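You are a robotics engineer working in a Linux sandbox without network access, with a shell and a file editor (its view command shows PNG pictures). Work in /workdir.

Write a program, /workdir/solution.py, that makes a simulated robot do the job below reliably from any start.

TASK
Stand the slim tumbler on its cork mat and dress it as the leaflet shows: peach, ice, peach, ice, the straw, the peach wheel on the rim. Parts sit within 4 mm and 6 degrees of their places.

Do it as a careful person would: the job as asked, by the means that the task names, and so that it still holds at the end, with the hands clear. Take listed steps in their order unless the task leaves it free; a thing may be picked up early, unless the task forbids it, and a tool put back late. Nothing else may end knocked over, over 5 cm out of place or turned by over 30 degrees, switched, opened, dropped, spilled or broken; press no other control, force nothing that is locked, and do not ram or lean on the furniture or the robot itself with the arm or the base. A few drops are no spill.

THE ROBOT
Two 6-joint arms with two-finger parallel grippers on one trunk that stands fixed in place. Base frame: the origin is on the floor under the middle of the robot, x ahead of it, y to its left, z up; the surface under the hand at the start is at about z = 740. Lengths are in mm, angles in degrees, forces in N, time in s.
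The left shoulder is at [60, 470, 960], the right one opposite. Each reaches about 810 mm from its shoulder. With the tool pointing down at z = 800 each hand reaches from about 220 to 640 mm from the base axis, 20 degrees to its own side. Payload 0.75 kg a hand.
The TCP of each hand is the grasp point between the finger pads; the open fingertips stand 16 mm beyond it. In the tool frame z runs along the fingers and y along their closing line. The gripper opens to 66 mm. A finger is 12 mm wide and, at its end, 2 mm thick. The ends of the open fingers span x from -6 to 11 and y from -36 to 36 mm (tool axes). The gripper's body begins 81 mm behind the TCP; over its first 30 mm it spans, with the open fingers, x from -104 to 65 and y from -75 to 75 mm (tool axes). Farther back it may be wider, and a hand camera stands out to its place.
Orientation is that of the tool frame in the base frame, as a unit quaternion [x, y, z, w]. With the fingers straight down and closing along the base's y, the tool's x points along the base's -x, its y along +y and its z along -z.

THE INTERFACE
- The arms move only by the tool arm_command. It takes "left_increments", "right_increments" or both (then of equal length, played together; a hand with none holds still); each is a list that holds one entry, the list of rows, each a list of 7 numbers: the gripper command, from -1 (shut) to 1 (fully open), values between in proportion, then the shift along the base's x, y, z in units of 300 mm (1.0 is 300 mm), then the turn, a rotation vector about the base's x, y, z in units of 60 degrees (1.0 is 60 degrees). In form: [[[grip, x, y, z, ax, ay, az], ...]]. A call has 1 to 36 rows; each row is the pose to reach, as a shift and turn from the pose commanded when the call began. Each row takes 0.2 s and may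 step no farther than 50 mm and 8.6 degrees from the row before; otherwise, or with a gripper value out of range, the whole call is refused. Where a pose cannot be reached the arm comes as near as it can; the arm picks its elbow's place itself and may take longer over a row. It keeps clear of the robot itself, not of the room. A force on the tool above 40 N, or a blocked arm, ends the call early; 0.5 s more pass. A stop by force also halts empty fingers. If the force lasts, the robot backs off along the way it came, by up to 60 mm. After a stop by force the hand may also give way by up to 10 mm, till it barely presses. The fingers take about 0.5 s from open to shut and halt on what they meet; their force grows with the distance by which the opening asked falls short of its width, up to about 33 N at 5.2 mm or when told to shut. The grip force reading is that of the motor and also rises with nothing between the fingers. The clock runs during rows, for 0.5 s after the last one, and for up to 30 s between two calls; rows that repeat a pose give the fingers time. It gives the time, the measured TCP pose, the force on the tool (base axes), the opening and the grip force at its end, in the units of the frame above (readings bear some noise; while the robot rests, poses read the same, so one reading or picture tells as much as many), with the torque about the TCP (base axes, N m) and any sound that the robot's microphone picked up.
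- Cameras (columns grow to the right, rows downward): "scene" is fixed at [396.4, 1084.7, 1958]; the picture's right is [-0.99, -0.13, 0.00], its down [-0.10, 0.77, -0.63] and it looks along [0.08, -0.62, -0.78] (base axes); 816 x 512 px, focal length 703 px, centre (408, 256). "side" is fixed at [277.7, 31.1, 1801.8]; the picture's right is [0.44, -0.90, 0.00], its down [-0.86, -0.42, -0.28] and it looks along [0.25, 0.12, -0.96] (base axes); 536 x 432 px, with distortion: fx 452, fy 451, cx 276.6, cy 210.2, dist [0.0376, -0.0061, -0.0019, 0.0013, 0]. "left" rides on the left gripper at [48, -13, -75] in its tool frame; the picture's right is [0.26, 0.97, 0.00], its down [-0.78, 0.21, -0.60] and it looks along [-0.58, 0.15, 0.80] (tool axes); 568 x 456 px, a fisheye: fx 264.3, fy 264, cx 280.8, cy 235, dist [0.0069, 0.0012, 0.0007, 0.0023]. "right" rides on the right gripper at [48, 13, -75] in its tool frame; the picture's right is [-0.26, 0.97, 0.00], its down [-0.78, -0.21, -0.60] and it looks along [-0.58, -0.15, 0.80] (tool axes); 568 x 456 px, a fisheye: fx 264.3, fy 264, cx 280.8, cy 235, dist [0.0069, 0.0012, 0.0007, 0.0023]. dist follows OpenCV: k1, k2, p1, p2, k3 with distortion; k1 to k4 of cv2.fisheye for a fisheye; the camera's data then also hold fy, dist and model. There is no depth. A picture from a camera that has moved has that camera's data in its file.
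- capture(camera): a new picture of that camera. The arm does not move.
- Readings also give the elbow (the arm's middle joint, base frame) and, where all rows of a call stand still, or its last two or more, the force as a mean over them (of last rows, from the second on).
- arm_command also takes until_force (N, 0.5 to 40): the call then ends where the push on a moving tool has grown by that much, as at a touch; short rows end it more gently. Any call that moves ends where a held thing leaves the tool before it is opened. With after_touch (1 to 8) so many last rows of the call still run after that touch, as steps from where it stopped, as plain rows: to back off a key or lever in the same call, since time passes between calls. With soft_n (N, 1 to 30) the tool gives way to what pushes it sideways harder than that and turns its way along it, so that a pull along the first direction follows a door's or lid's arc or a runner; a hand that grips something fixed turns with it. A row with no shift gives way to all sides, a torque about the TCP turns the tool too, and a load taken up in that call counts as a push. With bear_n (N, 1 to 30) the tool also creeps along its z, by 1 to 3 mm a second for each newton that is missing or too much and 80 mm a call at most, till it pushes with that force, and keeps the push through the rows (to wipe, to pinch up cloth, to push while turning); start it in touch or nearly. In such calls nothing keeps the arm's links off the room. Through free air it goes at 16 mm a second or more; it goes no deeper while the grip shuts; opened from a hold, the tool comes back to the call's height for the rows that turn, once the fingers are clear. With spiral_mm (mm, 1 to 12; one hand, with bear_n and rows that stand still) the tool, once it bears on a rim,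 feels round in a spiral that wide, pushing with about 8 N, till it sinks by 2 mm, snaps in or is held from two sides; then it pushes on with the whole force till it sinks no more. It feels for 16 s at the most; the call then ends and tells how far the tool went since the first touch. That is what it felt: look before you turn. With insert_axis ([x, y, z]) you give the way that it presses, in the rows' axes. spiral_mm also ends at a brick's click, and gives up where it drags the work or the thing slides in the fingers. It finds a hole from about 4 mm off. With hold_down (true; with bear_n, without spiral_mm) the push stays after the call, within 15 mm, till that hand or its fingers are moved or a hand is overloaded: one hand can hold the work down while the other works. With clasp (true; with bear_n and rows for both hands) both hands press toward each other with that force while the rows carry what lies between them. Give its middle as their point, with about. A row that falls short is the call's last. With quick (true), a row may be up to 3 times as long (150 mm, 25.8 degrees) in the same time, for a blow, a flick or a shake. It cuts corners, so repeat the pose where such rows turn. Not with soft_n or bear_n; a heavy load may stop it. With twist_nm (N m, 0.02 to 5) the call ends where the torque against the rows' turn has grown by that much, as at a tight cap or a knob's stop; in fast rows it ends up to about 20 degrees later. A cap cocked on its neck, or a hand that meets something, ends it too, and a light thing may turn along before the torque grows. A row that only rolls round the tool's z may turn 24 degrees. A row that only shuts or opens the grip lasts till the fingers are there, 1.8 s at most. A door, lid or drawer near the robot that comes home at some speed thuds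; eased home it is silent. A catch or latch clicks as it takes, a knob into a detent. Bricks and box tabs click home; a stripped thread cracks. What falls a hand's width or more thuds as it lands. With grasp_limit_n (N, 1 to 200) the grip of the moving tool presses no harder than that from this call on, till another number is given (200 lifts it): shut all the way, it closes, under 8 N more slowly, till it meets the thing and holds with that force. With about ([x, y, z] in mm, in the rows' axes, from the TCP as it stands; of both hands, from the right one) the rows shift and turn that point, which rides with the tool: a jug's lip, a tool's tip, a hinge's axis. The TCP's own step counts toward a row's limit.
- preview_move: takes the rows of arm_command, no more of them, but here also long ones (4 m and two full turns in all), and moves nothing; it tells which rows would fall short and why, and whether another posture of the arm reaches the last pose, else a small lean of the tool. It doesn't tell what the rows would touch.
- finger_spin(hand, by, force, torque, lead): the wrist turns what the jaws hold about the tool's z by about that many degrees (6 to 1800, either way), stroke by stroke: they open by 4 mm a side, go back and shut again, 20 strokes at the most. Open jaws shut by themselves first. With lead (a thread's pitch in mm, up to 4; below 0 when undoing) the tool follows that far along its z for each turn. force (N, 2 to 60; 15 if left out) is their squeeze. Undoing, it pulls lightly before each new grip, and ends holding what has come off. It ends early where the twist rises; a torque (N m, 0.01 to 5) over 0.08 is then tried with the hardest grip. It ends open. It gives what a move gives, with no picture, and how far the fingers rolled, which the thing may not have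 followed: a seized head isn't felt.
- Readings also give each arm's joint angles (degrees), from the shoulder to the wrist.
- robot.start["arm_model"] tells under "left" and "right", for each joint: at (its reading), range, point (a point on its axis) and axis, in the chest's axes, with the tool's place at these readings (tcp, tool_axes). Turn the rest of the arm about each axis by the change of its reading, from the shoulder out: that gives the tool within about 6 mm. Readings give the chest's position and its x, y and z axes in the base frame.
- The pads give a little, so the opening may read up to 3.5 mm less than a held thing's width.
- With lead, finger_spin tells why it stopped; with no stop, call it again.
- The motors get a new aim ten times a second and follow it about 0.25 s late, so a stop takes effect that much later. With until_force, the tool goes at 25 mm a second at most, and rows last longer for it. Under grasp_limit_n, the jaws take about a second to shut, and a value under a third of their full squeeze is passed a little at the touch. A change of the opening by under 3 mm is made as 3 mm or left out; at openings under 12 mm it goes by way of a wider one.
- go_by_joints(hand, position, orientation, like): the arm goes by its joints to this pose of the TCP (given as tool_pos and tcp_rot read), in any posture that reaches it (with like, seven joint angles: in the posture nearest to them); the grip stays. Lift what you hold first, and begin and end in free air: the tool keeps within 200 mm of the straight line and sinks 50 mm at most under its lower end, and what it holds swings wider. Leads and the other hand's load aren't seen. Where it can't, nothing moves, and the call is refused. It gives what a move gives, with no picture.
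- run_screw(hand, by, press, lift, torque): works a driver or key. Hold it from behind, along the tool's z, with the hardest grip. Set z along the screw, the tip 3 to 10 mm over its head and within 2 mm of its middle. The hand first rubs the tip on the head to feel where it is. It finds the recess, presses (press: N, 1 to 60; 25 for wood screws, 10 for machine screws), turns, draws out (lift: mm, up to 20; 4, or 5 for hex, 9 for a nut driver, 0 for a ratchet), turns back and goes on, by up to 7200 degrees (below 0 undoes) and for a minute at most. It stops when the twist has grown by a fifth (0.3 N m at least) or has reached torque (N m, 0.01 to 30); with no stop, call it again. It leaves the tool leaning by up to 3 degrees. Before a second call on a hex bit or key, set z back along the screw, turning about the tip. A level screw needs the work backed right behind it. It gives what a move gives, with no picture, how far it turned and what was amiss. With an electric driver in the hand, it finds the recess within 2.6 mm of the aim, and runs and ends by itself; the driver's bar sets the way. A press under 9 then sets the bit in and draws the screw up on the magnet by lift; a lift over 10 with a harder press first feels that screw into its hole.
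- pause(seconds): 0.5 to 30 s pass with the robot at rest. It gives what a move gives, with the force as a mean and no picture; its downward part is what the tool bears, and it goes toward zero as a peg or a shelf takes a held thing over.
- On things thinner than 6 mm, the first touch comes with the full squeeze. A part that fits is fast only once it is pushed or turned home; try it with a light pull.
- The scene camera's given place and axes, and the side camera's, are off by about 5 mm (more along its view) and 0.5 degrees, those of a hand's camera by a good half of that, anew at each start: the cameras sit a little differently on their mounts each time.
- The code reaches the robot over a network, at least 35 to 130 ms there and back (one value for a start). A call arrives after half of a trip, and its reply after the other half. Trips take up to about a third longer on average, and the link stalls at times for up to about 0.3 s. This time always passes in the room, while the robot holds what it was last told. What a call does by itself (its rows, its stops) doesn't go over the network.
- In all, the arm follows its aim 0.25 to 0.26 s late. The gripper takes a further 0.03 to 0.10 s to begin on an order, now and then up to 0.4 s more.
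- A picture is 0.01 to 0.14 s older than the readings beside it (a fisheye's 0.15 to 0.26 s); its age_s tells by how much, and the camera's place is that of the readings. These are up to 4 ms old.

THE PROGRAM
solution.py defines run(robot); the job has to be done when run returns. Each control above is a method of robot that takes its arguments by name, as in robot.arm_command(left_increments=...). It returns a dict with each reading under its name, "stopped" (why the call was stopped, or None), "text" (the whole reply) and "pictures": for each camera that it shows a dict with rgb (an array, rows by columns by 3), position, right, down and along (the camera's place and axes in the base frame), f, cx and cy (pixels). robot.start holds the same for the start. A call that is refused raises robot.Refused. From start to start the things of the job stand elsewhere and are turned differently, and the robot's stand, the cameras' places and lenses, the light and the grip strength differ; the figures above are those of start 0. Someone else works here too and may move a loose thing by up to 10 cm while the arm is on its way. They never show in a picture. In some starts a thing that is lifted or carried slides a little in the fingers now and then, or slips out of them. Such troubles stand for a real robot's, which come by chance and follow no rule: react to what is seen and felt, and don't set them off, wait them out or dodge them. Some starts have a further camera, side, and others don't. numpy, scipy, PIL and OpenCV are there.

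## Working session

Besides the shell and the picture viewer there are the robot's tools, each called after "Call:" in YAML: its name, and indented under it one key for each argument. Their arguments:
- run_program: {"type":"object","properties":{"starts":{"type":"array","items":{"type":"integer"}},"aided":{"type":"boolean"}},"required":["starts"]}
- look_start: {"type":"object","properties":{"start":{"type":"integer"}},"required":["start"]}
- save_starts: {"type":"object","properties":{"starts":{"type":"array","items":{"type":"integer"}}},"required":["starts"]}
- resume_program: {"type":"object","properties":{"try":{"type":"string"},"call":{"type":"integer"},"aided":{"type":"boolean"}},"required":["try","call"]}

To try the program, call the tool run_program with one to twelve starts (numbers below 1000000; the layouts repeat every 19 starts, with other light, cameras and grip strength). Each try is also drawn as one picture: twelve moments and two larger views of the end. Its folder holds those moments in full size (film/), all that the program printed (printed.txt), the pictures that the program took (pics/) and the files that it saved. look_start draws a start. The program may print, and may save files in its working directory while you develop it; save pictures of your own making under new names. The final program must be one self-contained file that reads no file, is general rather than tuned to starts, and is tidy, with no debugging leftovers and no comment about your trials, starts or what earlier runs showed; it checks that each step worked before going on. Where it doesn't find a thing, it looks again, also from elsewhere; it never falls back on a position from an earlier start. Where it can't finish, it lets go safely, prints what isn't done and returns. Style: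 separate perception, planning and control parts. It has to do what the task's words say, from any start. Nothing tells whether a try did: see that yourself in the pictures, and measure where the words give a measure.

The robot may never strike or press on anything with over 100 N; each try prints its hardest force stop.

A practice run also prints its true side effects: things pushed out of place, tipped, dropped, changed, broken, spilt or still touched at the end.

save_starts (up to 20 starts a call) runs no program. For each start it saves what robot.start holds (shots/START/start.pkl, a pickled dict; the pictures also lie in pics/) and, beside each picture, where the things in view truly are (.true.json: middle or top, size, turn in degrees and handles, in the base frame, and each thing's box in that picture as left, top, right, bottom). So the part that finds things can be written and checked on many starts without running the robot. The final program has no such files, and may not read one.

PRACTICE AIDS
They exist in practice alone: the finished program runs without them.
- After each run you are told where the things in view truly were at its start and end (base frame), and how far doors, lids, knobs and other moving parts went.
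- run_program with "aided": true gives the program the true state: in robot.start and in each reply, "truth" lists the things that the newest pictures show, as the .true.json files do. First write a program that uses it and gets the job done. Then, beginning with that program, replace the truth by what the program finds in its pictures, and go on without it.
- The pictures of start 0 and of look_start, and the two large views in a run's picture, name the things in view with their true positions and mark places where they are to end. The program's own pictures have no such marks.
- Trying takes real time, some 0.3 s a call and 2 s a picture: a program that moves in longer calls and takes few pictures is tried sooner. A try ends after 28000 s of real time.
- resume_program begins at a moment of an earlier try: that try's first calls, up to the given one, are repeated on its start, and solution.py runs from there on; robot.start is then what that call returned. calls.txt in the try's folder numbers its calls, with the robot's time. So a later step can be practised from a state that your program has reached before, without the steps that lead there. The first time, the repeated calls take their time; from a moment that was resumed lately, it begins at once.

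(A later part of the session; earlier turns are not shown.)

```bash
cd /workdir && wc -l src/*.py && cat src/p6_job.py
```

```text
  161 src/p1_geometry.py
  594 src/p2_perception.py
  118 src/p3_eyes.py
  198 src/p4_planning.py
  108 src/p5_control.py
  467 src/p6_job.py
 1646 total
# ======================================================================================
# The job: finding, taking and carrying
# ======================================================================================

@dataclass
class Grip:
    """How a thing is taken."""
    force: float        # or None for a pinch
    opening: float      # of the fingers on their way in
    width: float        # of the thing between them
    depth: float        # how far the thing stands out over the pads


class Worker:
    """The skills that the steps share."""
    HOMES = {PEACH: "board", WHEEL: "board", ICE: "pan", STRAW: "stand"}
    CLOSE_VIEWS = [(140, 25, 0), (110, 30, 30), (110, 30, -30)]     # height, lean, swing
    LOOKOUTS = {"left": [(540, 310), (450, 90), (560, 520), (620, 130), (400, 300), (400, 520)],
                "right": [(520, -110), (420, -200), (420, 0)]}
    PARKING = {"left": (400, 480), "right": (400, -340)}

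    def __init__(self, robot):
        self.robot = robot
        self.world = World(robot.start)
        self.eyes = Eyes(robot, self.world)
        self.arms = {side: Arm(robot, self.world, side) for side in SIDES}
        self.left, self.right = self.arms["left"], self.arms["right"]
        self.things, self.where, self.place = self.world.things, self.world.where, self.world.place
        self.done = set()

    def park(self, arm):
        point = np.array([*self.PARKING[arm.side], 1010.0])
        goal = hand_at(point, arm.plan.outward(point), 15)
        if length(twist_between(arm.tool, goal)) > 30:
            arm.travel(goal)

    def survey(self):
        """Takes stock with the fixed cameras and from over the middle of the table."""
        large = [self.things[name] for name in ("glass", "mat", "board", "pan", "stand")]
        for camera, data in self.robot.start["pictures"].items():
            if camera not in SIDES:
                self.eyes.look(camera, self.world.develop(camera, data))
                for thing in large:
                    if thing.pose is None:
                        self.eyes.spot(thing)
        self.park(self.right)
        self.view(self.left, np.array([*self.LOOKOUTS["left"][0], TABLE]), 290)

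    def view(self, arm, point, height, lean=15.0, swing=0.0):
        """Looks at a place with a hand's camera, and drops from the world what is plainly not there."""
        arm.travel(arm.plan.view(point * [1, 1, 0] + TABLE * UP, height, lean, swing))
        for thing, seen in self.eyes.look(arm.side).items():
            if seen is False and thing.holder is None and thing.fit.visible > 0.8:
                print("gone", thing.name, round(thing.fit.support, 2))  # dbg
                self.world.lose(thing)

    def find(self, thing):
        """Searches from one viewpoint after another till the thing's place is known."""
        if thing.pose is None and not any(self.search(thing)):
            raise Trouble(f"the {thing.name} is not to be found")

    def search(self, thing):
        arm = self.right if thing.kind in (STAND, STRAW) else self.left
        small, last = thing.kind in self.HOMES, thing.last_place
        if small:
            home = self.things[self.HOMES[thing.kind]]
            for height, lean, swing in self.CLOSE_VIEWS:
                self.find(home)
                self.view(arm, self.place(home), height + 110 * (thing.kind is STRAW), lean, swing)
                if home.pose is not None:
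                    self.spot_contents(home)
                yield thing.pose is not None
        elif last is not None:
            yield self.eyes.spot(thing, around(last, 130))
        if last is not None:
            self.view(arm, last, 200 if small else 290)
            yield self.eyes.spot(thing, around(last, 160))
        for point in self.LOOKOUTS[arm.side]:
            for camera in self.world.cameras.keys() - set(SIDES) if not small else ():
                self.eyes.look(camera)
                yield self.eyes.spot(thing)
            self.view(arm, np.array([*point, TABLE]), 200 if small else 290)
            yield self.eyes.spot(thing)

    def spot_contents(self, home):
        for name in ("wheel", "peach 1", "peach 2", "ice 1", "ice 2", "straw"):
            thing, point = self.things[name], self.place(home)
            if self.HOMES[thing.kind] == home.name and thing.pose is None and thing not in self.done:
                if thing.kind is STRAW:
                    self.eyes.spot_at(thing, pose(point + (STRAW.height - STAND.height) * UP), [3, 3, 0.3, 2, 2, 0])
                else:
                    self.eyes.spot(thing, around(point, 1.4 * home.kind.radius), self.world.ground(point))

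    def miss(self, thing):
        if thing.holder is None:
            self.world.lose(thing)
        raise Trouble(f"the {thing.name} is not where it was")

    def confirm(self, arm, thing):
        """Looks with the hand's camera, and fails if the thing is not where it was."""
        if self.eyes.look(arm.side)[thing] is False:
            self.miss(thing)

    def take(self, arm, thing, choose, grip):
        """Comes in along the thing's z to the hand's pose that choose gives, and shuts the fingers."""
        def backed(distance):
            T = self.where(thing)
            return shifted(T @ grasp, distance * T[:3, 2])

        grasp = inverse(self.where(thing)) @ choose()
        arm.opening = FULL_WIDTH
        arm.travel(arm.plan.within_reach(backed(grip.depth + 70)))
        self.confirm(arm, thing)
        arm.opening = grip.opening
        grasp = inverse(self.where(thing)) @ choose()
        for distance in (grip.depth + 35, grip.depth + 12, 0):
            arm.slide(backed(distance), 14.0)
            if distance < grip.depth + 20:
                arm.settle(backed(distance))
            self.confirm(arm, thing)
        arm.settle(backed(0), across=1.0, down=1.5, angle=1.0)
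        held = inverse(arm.tool) @ self.where(thing)
        width = arm.shut(grip.force) if grip.force else arm.pinch(grip.width)
        print("took", thing.name, "off", (held @ grasp)[:3, 3], "width", width)  # dbg
        if not -5 < width - grip.width < 6:
            arm.open(grip.opening)
            self.miss(thing)
        self.world.put(thing, centred(held, thing.kind), [0.8, 0.5, 0.8, 0.7, 1.0, 1.0], arm.side)
        arm.held_width = width
        if thing.kind is STRAW:
            self.eyes.stripes = None
            self.check_load(arm)

    def check_load(self, arm, target=None):
        """Measures how the load lies in the fingers now, and where the thing is that it goes to."""
        thing = self.world.load(arm.side)
        lever = thing.pose[:3, 3] - PAD
        self.world.loosen(thing.span, [0.05 if thing.kind is STRAW else 0.4, 0.1, 0.6, 0.2, 0.7, 0.2], lever)
        seen = self.eyes.look(arm.side)
        if arm.width < 0.6 * arm.held_width or thing.kind in (WHEEL, STRAW) and not self.eyes.shows_load(thing):
            self.world.lose(thing)
            raise Trouble(f"the {thing.name} has slipped out of the fingers")
        if seen[thing] is False and thing.kind is not ICE:
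            self.world.loosen(thing.span, [5, 0.5, 8, 2, 8, 2], lever)
            seen[thing] = self.world.measure(self.eyes.picture, thing)
            print("slid?", thing.name, seen[thing])  # dbg
        if seen[target] is False:
            self.miss(target)

    def let_go(self, arm, spreads, wider=FULL_WIDTH):
        thing = self.world.load(arm.side)
        T = self.where(thing)
        arm.open(arm.width + wider)
        self.world.put(thing, T, spreads)


# ======================================================================================
# The job: its steps
# ======================================================================================

class Job(Worker):
    TRIES = 5
    PIECES = ("peach 1", "ice 1", "peach 2", "ice 2")
    PIECE_GRIPS = {PEACH: Grip(3, 40, PEACH_SIDE, 7), ICE: Grip(12, 48, ICE_SIDE, 18)}
    STRAW_GRIP = Grip(None, 40, 5.3, 12)

    def __init__(self, robot):
        super().__init__(robot)
        self.glass, self.mat, self.straw, self.wheel = (self.things[n] for n in ("glass", "mat", "straw", "wheel"))
        self.filled, self.obstacles = 0.0, []
        self.straw_tip = None      # from the middle of the glass

    def seat(self):
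        return self.place(self.mat) + (GLASS_HEIGHT - MAT_RECESS) * UP

    def stand_glass(self):
        arm, glass, mat, seat = self.left, self.glass, self.mat, self.seat

        def choose():
            point, heading = self.place(glass) - 28 * UP, arm.plan.outward(seat())
            options = [(abs(lean - 20) / 3 + abs(swing) / 10 + arm.plan.strain(hand_at(seat(), heading, lean)),
                        hand_at(point, arm.plan.outward(point) + swing, lean))
                       for lean in range(10, 50, 5) for swing in (-30, -15, 0, 15, 30)]
            return arm.plan.choose(options, FULL_WIDTH, [glass])

        def over_seat(height):
            return holding(glass.pose, pose(seat() + height * UP), arm.plan.outward(seat()))

        self.find(mat)
        if glass.holder is None:
            self.find(glass)
            self.take(arm, glass, choose, Grip(25, FULL_WIDTH, 2 * GLASS_RADIUS, 28))
            arm.rise(26, 10.0)
        self.check_load(arm)
        arm.travel(over_seat(22), level=True, step=14.0, gap=10.0)
        for height in (14, 9, 9):
            self.check_load(arm, mat)
            self.world.measure_foot(self.eyes.picture)
            arm.reach(over_seat(height), 8.0)
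        for height in (3, -2):
            arm.slide(over_seat(height), 3.0)
        foot = placed(self.where(glass), -GLASS_HEIGHT * UP)
        arm.open()
        self.world.put(glass, pose([*foot[:2], seat()[2]]), [2, 2, 1, 0.15, 0.15, 0])
        self.world.loosen(mat.span, [1.5, 1.5, 0, 0, 0, 0])
        for height in (0, 60):
            arm.rise(height, 14.0)
            self.confirm(arm, glass)
            self.world.measure_foot(self.eyes.picture)
        offset = self.place(glass) - seat()
        print("glass offset", offset, "tilt", round(angle_between(self.where(glass)[:3, 2], UP), 1))  # dbg
        if length(offset) > 3.2:
            raise Trouble("the glass is not in the middle of its mat")

    def look_into_glass(self):
        self.left.opening = FULL_WIDTH
        self.left.travel(self.left.plan.view_down(self.place(self.glass) + 120 * UP))
        self.confirm(self.left, self.glass)

    def add_piece(self, piece):
        arm, glass, grip = self.left, self.glass, self.PIECE_GRIPS[piece.kind]
        raised = grip.width / 2 - grip.depth    # the pads over the piece's middle

        def choose():
            T, over = self.where(piece), self.place(glass) + 50 * UP
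            costs = {lean: abs(lean - 18) / 3 + min(arm.plan.strain(hand_at(over, arm.plan.outward(over), lean)), 30)
                     for lean in range(0, 55, 6)}
            options = [(cost + abs(askew) / 2 + abs(bank),
                        hand_at(T[:3, 3] + raised * UP, bearing(T[:3, 0]) + quarter + askew, lean, bank))
                       for (lean, cost), quarter, askew, bank
                       in itertools.product(costs.items(), (0, 90, 180, 270), (0, -12, 12), (0, -9, 9))]
            return arm.plan.choose(options, grip.opening, [piece])

        def over_glass(height):
            return holding(piece.pose, pose(self.place(glass) + height * UP), arm.plan.outward(self.place(glass)))

        self.find(glass)
        if piece.holder is None:
            self.find(piece)
            self.take(arm, piece, choose, grip)
            arm.rise(45)
        self.check_load(arm)
        arm.travel(over_glass(52))
        for height in (26, 26, 8, -3 - raised):
            self.check_load(arm, glass)
            arm.reach(over_glass(height))
        arm.open(arm.width + 3.5)
        self.world.lose(piece)
        arm.rise(35, 12.0)
        self.look_into_glass()
        T = self.eyes.spot_in_glass(piece, GLASS_DEPTH - self.filled - 15)
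        if T is None:
            raise Trouble(f"the {piece.name} has not landed in the glass")
        self.filled += 30.5
        self.obstacles.append((placed(T, piece.kind.shape), 1.5 if piece.kind is ICE else 0.0))
        self.done.add(piece)

    def fetch_straw(self):
        arm, straw = self.right, self.straw

        def choose():
            T = self.where(straw)
            heading = arm.plan.outward(T[:3, 3]) - bearing(T[:3, 0])
            options = [(abs(swing - 30) / 10 + abs(lean - 70) / 5, T @ hand_at(0 * UP, heading + swing, lean))
                       for swing in range(-45, 61, 15) for lean in (60, 70)]
            return arm.plan.choose(options, 40, [straw], rise=110)

        self.park(self.left)
        self.find(straw)
        self.take(arm, straw, choose, replace(self.STRAW_GRIP, depth=STRAW_LENGTH / 2))
        arm.slide(shifted(arm.tool, 65 * self.where(straw)[:3, 2]), 10.0)

    def hand_over(self):
        giver, taker, straw = self.right, self.left, self.straw
        meeting = pose((420, 0, 930), turn(25 * direction(190)))
        giver.travel(holding(straw.pose, meeting, 90))
        self.check_load(giver)

        def choose():
            T = self.where(straw)
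            facing = heading_of(inverse(T) @ giver.tool) + 180
            return T @ hand_at((STRAW_LENGTH / 2 - self.STRAW_GRIP.depth) * UP, facing, 29)

        self.take(taker, straw, choose, self.STRAW_GRIP)
        giver.open(30)
        giver.slide(giver.tool @ pose((0, 0, -50)), 14.0)
        giver.opening = FULL_WIDTH
        self.park(giver)

    def sink_straw(self, side):
        """Slides the straw down along the wall till it stops. Returns how deep its tip has got."""
        arm, straw, glass = self.left, self.straw, self.glass
        out = direction(side)

        def upright(depth):
            centre = self.place(glass) + 18 * out + (STRAW_LENGTH / 2 - depth) * UP
            return holding(straw.pose, pose(centre), arm.plan.outward(centre))

        def depth_of_tip():
            return self.place(glass)[2] - placed(self.where(straw), -STRAW_LENGTH / 2 * UP)[2]

        self.check_load(arm)
        arm.travel(upright(-25))
        for depth in (-8, -8, 8):
            self.check_load(arm, glass)
            arm.reach(upright(depth), 7.0)
        entry = shifted(upright(0), 2.5 * out - self.place(glass))
        room = placed(entry, PAD)[2] - 14
        start, slid = straw.pose, 0.0
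        for depth in [*np.arange(9, min(GLASS_DEPTH + 4, room), 11.5), min(GLASS_DEPTH + 4, room)]:
            goal = shifted(entry, self.place(glass) - depth * UP)
            goal = swung(goal, placed(goal, PAD), (1.8 + depth / 60) * np.cross(out, UP))
            arm.slide(goal, 6.0, rest=1)
            arm.settle(goal, across=1.5, down=5.0, angle=1.0, tries=2)
            self.check_load(arm)
            before, slid = slid, placed(inverse(start), PAD)[2] - placed(inverse(straw.pose), PAD)[2]
            print("  straw", depth, round(depth_of_tip(), 1), "slid", round(slid, 1), round(straw.fit.support, 2))  # dbg
            if slid - before > 3 or slid > 7:
                break
        return depth_of_tip()

    def release_straw(self):
        arm, straw = self.left, self.straw
        self.straw_tip = (placed(self.where(straw), -STRAW_LENGTH / 2 * UP) - self.place(self.glass)) * [1, 1, 0]
        arm.open(14)
        self.world.lose(straw)
        arm.rise(35, 8.0)
        arm.open()

    def measure_straw(self):
        """Finds the straw in the glass. Returns its lean."""
        arm, glass = self.left, self.glass
        for swing in (0, -25, 25):
            self.find(glass)
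            rim = self.place(glass)
            arm.travel(hand_at(rim + 70 * UP, arm.plan.outward(rim) + swing, 29))
            self.confirm(arm, glass)
            if self.eyes.spot_straw_in_glass(self.straw, self.place(glass) + self.straw_tip - GLASS_DEPTH * UP):
                return angle_between(self.straw.pose[:3, 2], UP)
        raise Trouble("the straw does not show in the glass")

    def right_straw(self):
        """While the straw leans, takes it again and moves its tip under the place where it rests."""
        arm, straw = self.left, self.straw

        def choose():
            T = self.where(straw)
            heading = arm.plan.outward(T[:3, 3]) - bearing(T[:3, 0])
            options = [(abs(swing) / 10, T @ hand_at((STRAW_LENGTH / 2 - self.STRAW_GRIP.depth) * UP, heading + swing, 29))
                       for swing in (0, -20, 20)]
            return arm.plan.choose(options, 40, [straw], rise=30)

        if straw.holder is not None:
            self.release_straw()
        for _ in range(3):
            lean = self.measure_straw()
            if lean < 4.5:
                return
            self.take(arm, straw, choose, self.STRAW_GRIP)
            T = self.where(straw)
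            upright = swung(arm.tool, T[:3, 3], (lean - 1) * unit(np.cross(T[:3, 2], UP)))
            arm.rise(4, 3.0)
            arm.reach(shifted(upright, 4 * UP), 3.0)
            arm.slide(upright, 3.0)
            self.check_load(arm)
            self.release_straw()
        self.measure_straw()

    def add_straw(self):
        arm, straw, glass = self.left, self.straw, self.glass
        self.find(glass)
        if straw.holder is None:
            self.fetch_straw()
        if straw.holder == "right":
            self.hand_over()
        side = widest_gap(self.obstacles)
        depth = self.sink_straw(side)
        if depth < GLASS_DEPTH - 20:
            self.obstacles.append((ring(4, 0) + GLASS_BORE * direction(side), 0.0))
            arm.rise(depth + 20, 10.0)
            raise Trouble("a piece is in the straw's way")
        self.release_straw()
        self.done.add(straw)

    def add_wheel(self):
        arm, wheel, glass = self.left, self.wheel, self.glass

        def on_rim(side, height):
            return self.place(glass) + 27.6 * direction(side) + (WHEEL_RADIUS - WHEEL_SLIT + height) * UP

        def places(held):
            return [(abs(swing) / 6, holding(held, pose(on_rim(side, 0)), side + flip), side, side + flip)
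                    for swing in range(-90, 91, 15) for side in [bearing(self.place(glass) - self.place(self.straw)) + swing] for flip in (0, 180)]

        def choose():
            T, options = self.where(wheel), []
            for lean in range(0, 50, 5):
                grasp = hand_at(12 * UP, 0, lean)
                cost = abs(lean - 22) / 3 + min(cost + arm.plan.strain(shifted(at, 45 * UP))
                                                for cost, at, *_ in places(inverse(grasp)) if cost < 6)
                options += [(min(cost, 50), T @ hand_at(12 * UP, flip, lean)) for flip in (0, 180)]
            return arm.plan.choose(options, 30, [wheel], rise=40)

        self.find(glass)
        if self.straw.pose is None:
            self.measure_straw()
        if wheel.holder is None:
            self.find(wheel)
            self.take(arm, wheel, choose, Grip(None, 30, WHEEL_THICKNESS, 13))
            arm.rise(40, 8.0)
        self.check_load(arm)
        _, side, heading = arm.plan.choose(places(wheel.pose), 22, [glass], rise=45)

        def over_rim(height):
            return holding(wheel.pose, pose(on_rim(side, height)), heading)

        arm.travel(over_rim(45))
        for height in (27, 27, 13, 4):
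            self.check_load(arm, glass)
            arm.reach(over_rim(height), 5.0)
            print("  wheel", height, wheel.pose[:3, 3], round(wheel.fit.visible, 2), round(wheel.fit.support, 2))  # dbg
        self.check_load(arm)
        arm.slide(over_rim(-1.5), 3.0)
        self.let_go(arm, [2, 2, 2, 2, 0.5, 2], 10)
        arm.rise(35, 8.0)
        arm.open()
        self.confirm(arm, wheel)
        self.look_into_glass()
        print("wheel", side, heading, self.place(wheel) - on_rim(side, 0), wheel.pose[:3, 1])  # dbg

    def recover(self):
        """Finds out what the hands still hold."""
        for arm in self.arms.values():
            with suppress(Trouble):
                if self.world.load(arm.side) is not None:
                    self.check_load(arm)
            if self.world.load(arm.side) is None and arm.opening < 15:
                arm.open(arm.width + 10)

    def complete(self, step):
        for _ in range(self.TRIES):
            try:
                step()
                return True
            except Trouble as trouble:
                print(f"Trying again, as {trouble}.")
                self.recover()
        return False

    def steps(self):
        pieces = [(name, partial(self.add_piece, self.things[name])) for name in self.PIECES]
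        return [("the survey", self.survey), ("the glass on its mat", self.stand_glass), *pieces,
                ("the straw", self.add_straw), ("the straw upright", self.right_straw),
                ("the wheel", self.add_wheel)]

    def run(self):
        steps = self.steps()
        for index, (title, step) in enumerate(steps):
            if not self.complete(step):
                print("Not done:", ", ".join(title for title, _ in steps[index:]))
                return
        self.park(self.left)
        self.eyes.look("scene")


def run(robot):
    Job(robot).run()
```

```bash
cd /workdir && cat src/p5_control.py
```

```text
# ======================================================================================
# Control
# ======================================================================================

class Arm:
    """Drives one arm. Its joints stick, so each command leads the way that a joint is going."""
    PLAY = np.array([0.10, 0.72, 0.13, 0.13, 0.18, 0.11])   # the lead that a joint needs to move
    MOST_ROWS = 34

    def __init__(self, robot, world, side):
        self.robot, self.world, self.side = robot, world, side
        self.plan, self.model = Planner(world, side), world.arms[side]
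        self.opening, self.held_width = FULL_WIDTH, 0.0
        self.forget_command()

    @property
    def tool(self):
        return self.world.tool(self.side)

    @property
    def width(self):
        return self.model.width

    def forget_command(self):
        self.command, self.lead = self.model.joints.copy(), np.zeros(6)

    def play(self, joints):
        T, _, points = self.model.kinematics.forward(joints)
        reach = length((placed(T, [0, 0, -100]) - points[1])[:2])
        return self.PLAY * [1, reach / 525, 1, 1, 1, 1]

    def send(self, commands, **options):
        """Plays joint commands as rows. Returns why the call was stopped, or None."""
        forward = self.model.kinematics.forward
        start = forward(self.command)[0]
        rows = [[float(self.opening / 33 - 1), *map(float, twist_between(start, forward(q)[0]) / ([300] * 3 + [60] * 3))]
                for q in commands]
        try:
            reply = self.robot.arm_command(**{self.side + "_increments": [rows]}, **options)
        except self.robot.Refused as refusal:
            raise Trouble(f"a move was refused: {refusal}")
        self.world.read(reply)
        self.command = commands[-1]
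        if reply["stopped"]:
            self.forget_command()
        return reply["stopped"]

    def follow(self, path, rest=2, **options):
        """Moves along a path of true joint angles, then rests for some rows."""
        joints, command, commands = self.plan.present(), self.command, []
        for following in path:
            step, play = following - joints, self.play(following)
            lead = np.clip(self.lead + step * play / 0.025, -play, play)
            command = command + step + lead - self.lead
            commands.append(command)
            joints, self.lead = following, lead
        commands += [command] * rest
        for first in range(0, len(commands), self.MOST_ROWS):
            stopped = self.send(commands[first:first + self.MOST_ROWS], **options)
            if stopped:
                raise Trouble(f"the {self.side} arm was stopped: {stopped}")

    def slide(self, goal, step=26.0, **options):
        self.follow(self.plan.line(self.plan.present(), goal, step), **options)

    def rise(self, height, step=26.0):
        self.slide(self.plan.within_reach(shifted(self.tool, height * UP)), step)

    def travel(self, goal, **options):
        self.follow(self.plan.route(goal, self.width, **options))

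    def settle(self, goal, across=0.6, down=1.2, angle=0.6, tries=7):
        """Corrects the pose till it is at the goal, asking a little less with each try."""
        for attempt in range(tries):
            error = twist_between(self.tool, goal) / (1 + 0.15 * attempt)
            if length(error[:2]) < across and abs(error[2]) < down and length(error[3:]) < angle:
                return
            self.slide(goal, 10.0, rest=1)

    def reach(self, goal, step=10.0):
        self.slide(goal, step)
        self.settle(goal)

    def open(self, width=FULL_WIDTH):
        self.opening = min(width, FULL_WIDTH)
        self.send([self.command] * 2)

    def shut(self, force):
        """Shuts the fingers with this force at most. Returns the width at which they halt."""
        self.opening = 0.0
        self.send([self.command] * 3, grasp_limit_n=force)
        for _ in range(6):
            before = self.width
            self.send([self.command] * 2)
            if abs(self.width - before) < 0.3:
                break
        return self.width

    def pinch(self, width):
        """Closes on a thin, soft thing by asking for just under its width, since shutting would crush it."""
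        for squeeze in (1.0, 1.0, 1.3, 1.3, 1.3, 1.6, 1.6, 1.6):
            self.open(max(width + 4.5, 12))
            self.opening = width - squeeze
            self.send([self.command] * 3, grasp_limit_n=2)
            print("pinch", squeeze, self.width)  # dbg
            if self.width < width - 0.55:
                break
        return self.width
```

```bash
cd /workdir && cat src/p2_perception.py | sed -n 1,330p
```

```text
# ======================================================================================
# The things
# ======================================================================================

GLASS_RADIUS, GLASS_BORE, GLASS_HEIGHT, GLASS_DEPTH = 29.0, 26.0, 160.0, 146.0
MAT_RECESS = 6.0
STRAW_RADIUS, STRAW_LENGTH = 3.0, 190.0
STRIPE_RADIUS, STRIPE_PITCH = 2.5, 19.0     # the straw's stripes, as the pictures show them
WHEEL_RADIUS, WHEEL_THICKNESS, WHEEL_SLIT = 25.0, 10.0, 21.0
PEACH_SIDE, ICE_SIDE = 27.5, 33.0


@dataclass(eq=False)
class Kind:
    """What a thing looks like: a convex shape that stands out in one colour channel."""
    shape: np.ndarray
    channel: str
    level: float            # the channel's usual step at the outline
    height: float = 0.0     # of its origin over what it stands on
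    period: float = 0.0     # the turn about its z after which it looks the same; 0 if round
    radius: float = 0.0     # of the blob that it makes, seen from above
    tall: bool = False      # whether it may hide other things
    share: float = 1.0      # the part of the outline that shows in the channel
    lumps: float = 0.1      # how far the true outline strays from the shape
    bulk: np.ndarray = None     # points all over it, where the shape alone won't do

    def __post_init__(self):
        self.bulk = self.shape if self.bulk is None else self.bulk


MAT = Kind(np.vstack([ring(46.9, -11), ring(48.7, -1.5), ring(47.3, 0)]), "warm", 35, 11, 0, 48)
GLASS = Kind(np.vstack([ring(r, z) for r, z in [(29.6, -18.2), (30, -2.2), (29.4, -0.6), (27.8, 0)]]),
             "pink", 22, GLASS_HEIGHT, 0, 29, True,
             bulk=np.vstack([ring(GLASS_RADIUS, z, 24) for z in np.linspace(-GLASS_HEIGHT, 0, 9)]))
FOOT = Kind(np.vstack([ring(GLASS_RADIUS, z - GLASS_HEIGHT) for z in (0, 35)]), "cool", 35)    # of the glass, against the mat
BOARD = Kind(np.vstack([rounded_rectangle(169.3, 109.3, 3, z) for z in (-10, 0)]), "warm", 35, 10, 180, 66)
PAN = Kind(np.vstack([rounded_rectangle(142, 91.5, 12, -0.7), rounded_rectangle(120, 70, 11, -12)]),
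           "warm", 25, 12, 180, 55)
PAN_FLOOR = rounded_rectangle(120, 70, 10, -10)
STAND = Kind(rounded_cube(50, 1), "warm", 35, 25, 90, 30, True)
PEACH = Kind(rounded_cube(PEACH_SIDE, 2.2), "yellow", 70, 14.4, 90, 17, True)
ICE = Kind(rounded_cube(ICE_SIDE, 6), "rough", 60, 17.5, 90, 19, True, lumps=0.5)
WHEEL = Kind(np.vstack([ring(WHEEL_RADIUS, s * WHEEL_THICKNESS / 2)[:, [0, 2, 1]] for s in (-1, 1)]),
             "yellow", 70, 36, 180, 17, True)
STRAW = Kind(np.vstack([ring(STRIPE_RADIUS, s * STRAW_LENGTH / 2, 12) for s in (-1, 1)]), "pink", 90, 101, 0, 3, True,
             share=0.5, bulk=np.vstack([ring(STRAW_RADIUS, z * STRAW_LENGTH, 4) for z in np.linspace(-0.5, 0.5, 39)]))
STRAW_END = replace(STRAW, shape=np.vstack([ring(STRIPE_RADIUS, STRAW_LENGTH / 2 - z, 12) for z in (0, 65)]))

PAD = np.array([3.0, 0.0, 12.0])    # where the fingers touch what they hold, in the tool frame
# Cuts through a finger in the tool frame: z, then the spans of x and of y beyond half the opening.
FINGER_CUTS = [(16.35, (-1.94, 7.95), (0.0, 1.7)), (-14, (-12.7, 14.05), (2.9, 14.9)),
               (-36, (-21, 22), (4.5, 27)), (-62, (-30, 31), (3, 44)), (-82, (-30, 31), (3, 44))]


def finger_part(width, sign, part):
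    return np.array([[x, sign * (width / 2 + y), z]
                     for z, xs, ys in FINGER_CUTS[part:part + 2] for x in xs for y in ys])


# ======================================================================================
# Perception: pictures
# ======================================================================================

class Picture:
    """One picture with its lens, its colours balanced on the blue table."""
    TABLE_COLOUR = np.array([125.0, 143.0, 163.0], np.float32)
    FISHEYE_FIELD = 63.0

    def __init__(self, camera, data):
        self.camera, self.data = camera, data
        self.fisheye = data.get("model") == "fisheye"
        self.pose = pose(data["position"], from_axes([data["right"], data["down"], data["along"]]))
        self.rgb = cv2.GaussianBlur(np.asarray(data["rgb"], np.float32), (0, 0), 0.6)
        self.blind = np.zeros(self.rgb.shape[:2], np.uint8)
        if self.fisheye:
            self.blind[:] = 1
            centre = (round(data["cx"]), round(data["cy"]))
            cv2.circle(self.blind, centre, int(data["f"] * np.radians(self.FISHEYE_FIELD)), 0, -1)
        self.blind[:2], self.blind[-2:], self.blind[:, :2], self.blind[:, -2:] = 1, 1, 1, 1
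        self.channels = {}

    @property
    def eye(self):
        return self.pose[:3, 3]

    def pixels(self, points):
        x, y, z = np.moveaxis((points - self.eye) @ self.pose[:3, :3], -1, 0)
        k = self.data.get("dist", [0.0] * 5)
        if self.fisheye:
            r = np.hypot(x, y) + 1e-9
            t = np.minimum(np.arctan2(r, z), 1.8)
            scale = t * np.polyval([k[3], k[2], k[1], k[0], 1], t * t) / r
            a, b = x * scale, y * scale
        else:
            a, b = x / np.maximum(z, 1), y / np.maximum(z, 1)
            r2 = np.minimum(a * a + b * b, 2.0)
            scale = np.polyval([k[4], k[1], k[0], 1], r2)
            a, b = (a * scale + 2 * k[2] * a * b + k[3] * (r2 + 2 * a * a),
                    b * scale + 2 * k[3] * a * b + k[2] * (r2 + 2 * b * b))
        f = self.data["f"]
        return np.stack([f * a + self.data["cx"], self.data.get("fy", f) * b + self.data["cy"]], -1)

    def scale_at(self, point):
        """Pixels per mm at this point."""
        return self.data["f"] / length(point - self.eye)

    def balance(self, gain):
        """Scales the colours to give the table its own. The given gain serves if too little of it shows."""
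        grid = np.stack(np.meshgrid(np.arange(380, 760, 8), np.arange(-220, 660, 8), [TABLE]), -1).reshape(-1, 3)
        uv = self.pixels(grid)
        colours = nearest(self.rgb, uv)[nearest(self.blind, uv) == 0]
        colours = colours[colours[:, 2] > max(60, 0.6 * np.median(colours[:, 2]))] if len(colours) else colours
        if len(colours) > 150:
            blueness = colours[:, 2] / (colours[:, 0] + 1)
            gain = self.TABLE_COLOUR / np.median(colours[blueness >= np.quantile(blueness, 0.35)], axis=0)
        self.rgb = self.rgb * gain
        return gain

    def channel(self, name):
        if name not in self.channels:
            r, g, b = np.moveaxis(self.rgb, -1, 0)
            self.channels[name] = {
                "warm": lambda: r - b * self.TABLE_COLOUR[0] / self.TABLE_COLOUR[2],
                "cool": lambda: np.clip(55 - self.channel("warm"), 0, 55),
                "pink": lambda: np.maximum(r - 2 * g + b, 0),
                "yellow": lambda: np.maximum((r + g) / 2 - b, 0),
                "dark": lambda: np.maximum(160 - self.rgb.max(2), 0),
                "rough": lambda: self.roughness((r + g + b) / 3),
            }[name]()
        return self.channels[name]

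    def roughness(self, grey):
        """Patches of texture that stand out from the grain. Clear ice shows in no other way."""
        slope = np.hypot(cv2.Sobel(grey, -1, 1, 0), cv2.Sobel(grey, -1, 0, 1)) / 8
        grain = np.quantile(slope[self.blind == 0], 0.3)
        rough = np.clip(35 * (slope - 3 * grain - 0.5), 0, 90).astype(np.float32)
        return cv2.morphologyEx(rough, cv2.MORPH_CLOSE, cv2.getStructuringElement(cv2.MORPH_ELLIPSE, (9, 9)))

    def compare(self, earlier, points, earlier_points):
        """Adds the channel "change": what differs from an earlier picture, laid over this one at the points."""
        warp = cv2.estimateAffine2D(earlier.pixels(earlier_points), self.pixels(points), method=cv2.LMEDS)[0]
        change = cv2.GaussianBlur(self.rgb - cv2.warpAffine(earlier.rgb, warp, self.rgb.shape[1::-1]), (0, 0), 1.3)
        change = np.minimum(np.linalg.norm(change, axis=2), 60)
        self.channels["change"] = cv2.morphologyEx(change, cv2.MORPH_CLOSE, np.ones((4, 4)))

    def redness(self, origins, axes, along):
        """How red straws with these origins and axes would be, at these distances along them."""
        origins, axes = np.broadcast_arrays(origins, axes)
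        facing = unit(np.cross(axes, np.cross(self.eye - origins, axes)))
        uv = self.pixels((origins + STRAW_RADIUS * facing)[..., None, :] + along[:, None] * axes[..., None, :])
        pink, red = (map_coordinates(image, [uv[..., 1], uv[..., 0]], order=1)
                     for image in (self.channel("pink"), self.rgb[..., 0]))
        return pink / (red + 10)

    def stripes(self, origins, axes, along):
        """The stripes on such straws as complex numbers: their strength and phase."""
        phase = 2 * np.pi * along / STRIPE_PITCH
        waves = np.linalg.pinv(np.c_[np.cos(phase), np.sin(phase), np.ones(len(phase))])
        return self.redness(origins, axes, along) @ (waves[0] + 1j * waves[1])

    def shown(self, kind):
        """How much each pixel looks like a thing of this kind, from 0 to 1."""
        return np.clip(self.channel(kind.channel) / (1.5 * kind.level), 0, 1)

    def cover(self, mask, points, margin):
        """Marks in the mask what the convex hull of the points hides."""
        outline = Outline(self, points, 6)
        if len(outline.uv) > 2:
            polygon = [np.round(outline.uv).astype(np.int32)]
            cv2.fillPoly(mask, polygon, 1)
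            cv2.polylines(mask, polygon, True, 1, 2 * margin + 1)

    def region(self, points, margin):
        mask = np.zeros_like(self.blind)
        self.cover(mask, points, margin)
        return mask


def nearest(image, uv):
    columns = np.clip(np.round(uv[..., 0]).astype(int), 0, image.shape[1] - 1)
    rows = np.clip(np.round(uv[..., 1]).astype(int), 0, image.shape[0] - 1)
    return image[rows, columns]


class Outline:
    """Evenly spaced points on the outline of a convex shape, as a picture would show it."""

    def __init__(self, picture, corners, spacing=3.0):
        self.picture = picture
        rays = unit(corners - picture.eye)
        middle = unit(rays.min(0) + rays.max(0))
        if (rays @ middle).min() < 0.05 or (rays @ picture.pose[:3, 2]).max() < 0.2:
            self.points, self.uv, self.normals = np.zeros((0, 3)), np.zeros((0, 2)), np.zeros((0, 2))
            return
        flat = rays @ turn_onto(UP, middle)
        first = cv2.convexHull((1000 * flat[:, :2] / flat[:, 2:]).astype(np.float32), returnPoints=False).ravel()
        second = np.roll(first, -1)
        spans = np.linalg.norm(rays[first] - rays[second], axis=1) * picture.data["f"]
        ends = np.r_[0, np.cumsum(spans)]
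        count = int(np.clip(ends[-1] / spacing, 24, 240))
        along = (np.arange(count) + 0.5) * ends[-1] / count
        k = np.searchsorted(ends, along) - 1
        a, b = corners[first[k]], corners[second[k]]
        self.points = a + (b - a) * ((along - ends[k]) / spans[k])[:, None]
        self.uv = picture.pixels(self.points)
        tangents = unit(picture.pixels(self.points + 0.05 * unit(b - a)) - self.uv)
        self.normals = tangents[:, ::-1] * [1, -1] * np.sign(picture.pose[:3, 2] @ middle + 1.0)

    def motion(self, origin):
        """How the points move in the picture with a twist of the shape about the origin."""
        slopes = np.stack([self.picture.pixels(self.points + 0.05 * e) - self.uv for e in np.eye(3)], -1) / 0.05
        return np.concatenate([slopes, np.radians(np.cross((self.points - origin)[:, None], slopes))], -1)

    def in_sight(self, hidden):
        return nearest(hidden, self.uv) == 0

    def contrast(self, shown, hidden, shifts, reach):
        """For each set of shifts of the points, the mean step from outside to inside."""
        uv = self.uv + shifts
        seen = nearest(hidden, uv) == 0
        steps = nearest(shown, uv - reach * self.normals) - nearest(shown, uv + reach * self.normals)
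        return (steps * seen).sum(-1) / np.maximum(seen.sum(-1), 0.6 * len(self.uv))

    def edges(self, channel, reach):
        """For each point, how far outward the picture's best edge lies, and its step."""
        offsets = np.arange(-reach - 2, reach + 2.01, 0.5)
        uv = self.uv[:, None] + offsets[:, None] * self.normals[:, None]
        profile = map_coordinates(channel, [uv[..., 1], uv[..., 0]], order=1, mode="nearest")
        steps, offsets = profile[:, :-6] - profile[:, 6:], offsets[3:-3]
        best = np.clip(np.argmax(steps * np.exp(-0.5 * (offsets / reach) ** 2), 1), 1, len(offsets) - 2)
        before, peak, after = (steps[np.arange(len(best)), best + k] for k in (-1, 0, 1))
        fine = np.clip(0.5 * (before - after) / np.minimum(before - 2 * peak + after, -1e-6), -1, 1)
        return offsets[best] + 0.5 * fine, peak


@dataclass
class Match:
    """A shape fitted to a picture. Its unknowns are scaled to a prior spread of one."""
    values: np.ndarray
    covariance: np.ndarray
    visible: float = 0.0    # the part of the outline that is in sight
    support: float = 0.0    # the part of that which lies on an edge
    contrast: float = 0.0


def coarse_match(picture, kind, T, root, hidden):
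    """Tries the poses within the prior, given by its root, on a grid."""
    corners = placed(T, kind.shape)
    outline = Outline(picture, corners, 7)
    seen = outline.in_sight(hidden)
    if not len(seen):
        return np.zeros(6)
    motion = outline.motion(T[:3, 3]) @ root
    used = motion[seen] if seen.mean() > 0.3 else motion
    _, spreads, axes = np.linalg.svd(used.reshape(-1, 6) / np.sqrt(len(used)), full_matrices=False)
    step = max(1.5, np.cbrt(np.prod(np.maximum(7 * spreads[:3], 2)) / 12000))
    ticks = [np.arange(-n, n + 1) * step / max(s, 1e-6) for s in spreads[:3] for n in [int(3.5 * s / step)]]
    grid = np.stack(np.meshgrid(*ticks), -1).reshape(-1, 3)
    grid = grid[(grid ** 2).sum(1) < 3.6 ** 2] @ axes[:3]
    scores = outline.contrast(picture.shown(kind), hidden, np.einsum("pij,gj->gpi", motion, grid), max(2.0, step))
    return grid[np.argmax(scores - 0.006 * (grid ** 2).sum(1))]


def match(picture, kind, T, root, hidden, search=True):
    """Fits the outline of a shape near pose T to the edges in a picture."""
    values = coarse_match(picture, kind, T, root, hidden) if search else np.zeros(6)
    channel = picture.shown(kind) * 1.5 * kind.level if kind is MAT else picture.channel(kind.channel)
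    scale = picture.scale_at(T[:3, 3])
    growth, drift, noise = 0.4 + 0.15 * scale, 0.15 + 0.1 * scale, 0.7 + kind.lumps * scale
    for reach in (6, 4, 3, 2.5, 2.5):
        moved = nudged(T, root @ values)
        outline = Outline(picture, placed(moved, kind.shape))
        seen = outline.in_sight(hidden)
        if seen.sum() < 8:
            return Match(values, np.eye(6))
        offsets, steps = outline.edges(channel, reach)
        good = seen & (steps > 0.3 * kind.level)
        if kind.share < 1:      # stripes don't show where the ends are
            heights = placed(inverse(moved), outline.points)[:, 2]
            good &= (heights > kind.shape[:, 2].min() + 0.01) & (heights < kind.shape[:, 2].max() - 0.01)
        rows = np.einsum("pi,pij->pj", outline.normals, outline.motion(moved[:3, 3])) @ root
        A = np.c_[rows, np.full(len(rows), growth), drift * outline.normals][good]
        wanted = (offsets + rows @ values)[good]
        unknowns = np.r_[values, 0, 0, 0]
        for softness in (reach, reach / 2, 1.0):
            weights = 1 / (1 + ((wanted - A @ unknowns) / (softness * noise)) ** 2) / noise ** 2
            covariance = np.linalg.inv((A.T * weights) @ A + np.eye(9))
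            unknowns = covariance @ (A.T * weights) @ wanted
        values = unknowns[:6]
    support = (abs(wanted - A @ unknowns) < 1.5 * noise).sum() / seen.sum() / kind.share
    contrast = outline.contrast(picture.shown(kind), hidden, 0.0, 2.0) / kind.share
    return Match(values, covariance[:6, :6], seen.mean(), support, float(contrast))


# ======================================================================================
# Perception: the estimate of the world
# ======================================================================================

class Body:
    """A camera or a thing. Its pose is in the base frame, or in the tool frame of its holder."""

    def __init__(self, name, kind, span):
        self.name, self.kind, self.span = name, kind, span
        self.pose, self.holder, self.fit = None, None, None
        self.last_place = None      # where it was when it went missing


class ArmModel:
    """Where an arm's tool truly is: its readings plus a joint offset, a sag and a wobble."""
    OFFSET = np.array([1.5, 1.5, 1.5, 2.5, 2.5, 2.5])
    SAG = np.array([0.0, 0.5, 0.5, 0.7, 0.7, 0.0])
    WOBBLE = np.array([0.04, 0.06, 0.06, 0.12, 0.12, 0.12])

    def __init__(self, start, side, span):
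        self.side, self.span = side, span
        self.kinematics = Kinematics(start, side)
        self.errors = np.zeros(18)
        self.read(start)

    def read(self, reply):
        rotation = Rotation.from_quat(reply[self.side + "_tcp_rot"]).as_matrix()
        self.reading = pose(reply[self.side + "_tool_pos"], rotation)
        self.joints = np.array(reply[self.side + "_joint angles"])[Kinematics.JOINTS]
        self.width = reply[self.side + "_grip_width"]

    def error_terms(self):
        T, J, points = self.kinematics.forward(self.joints)
        levers = np.cross(placed(T, [0, 0, -100]) - points, -UP)
        return np.hstack([np.eye(6), np.diag((levers * J[3:].T).sum(1) / 500), np.eye(6)])
```

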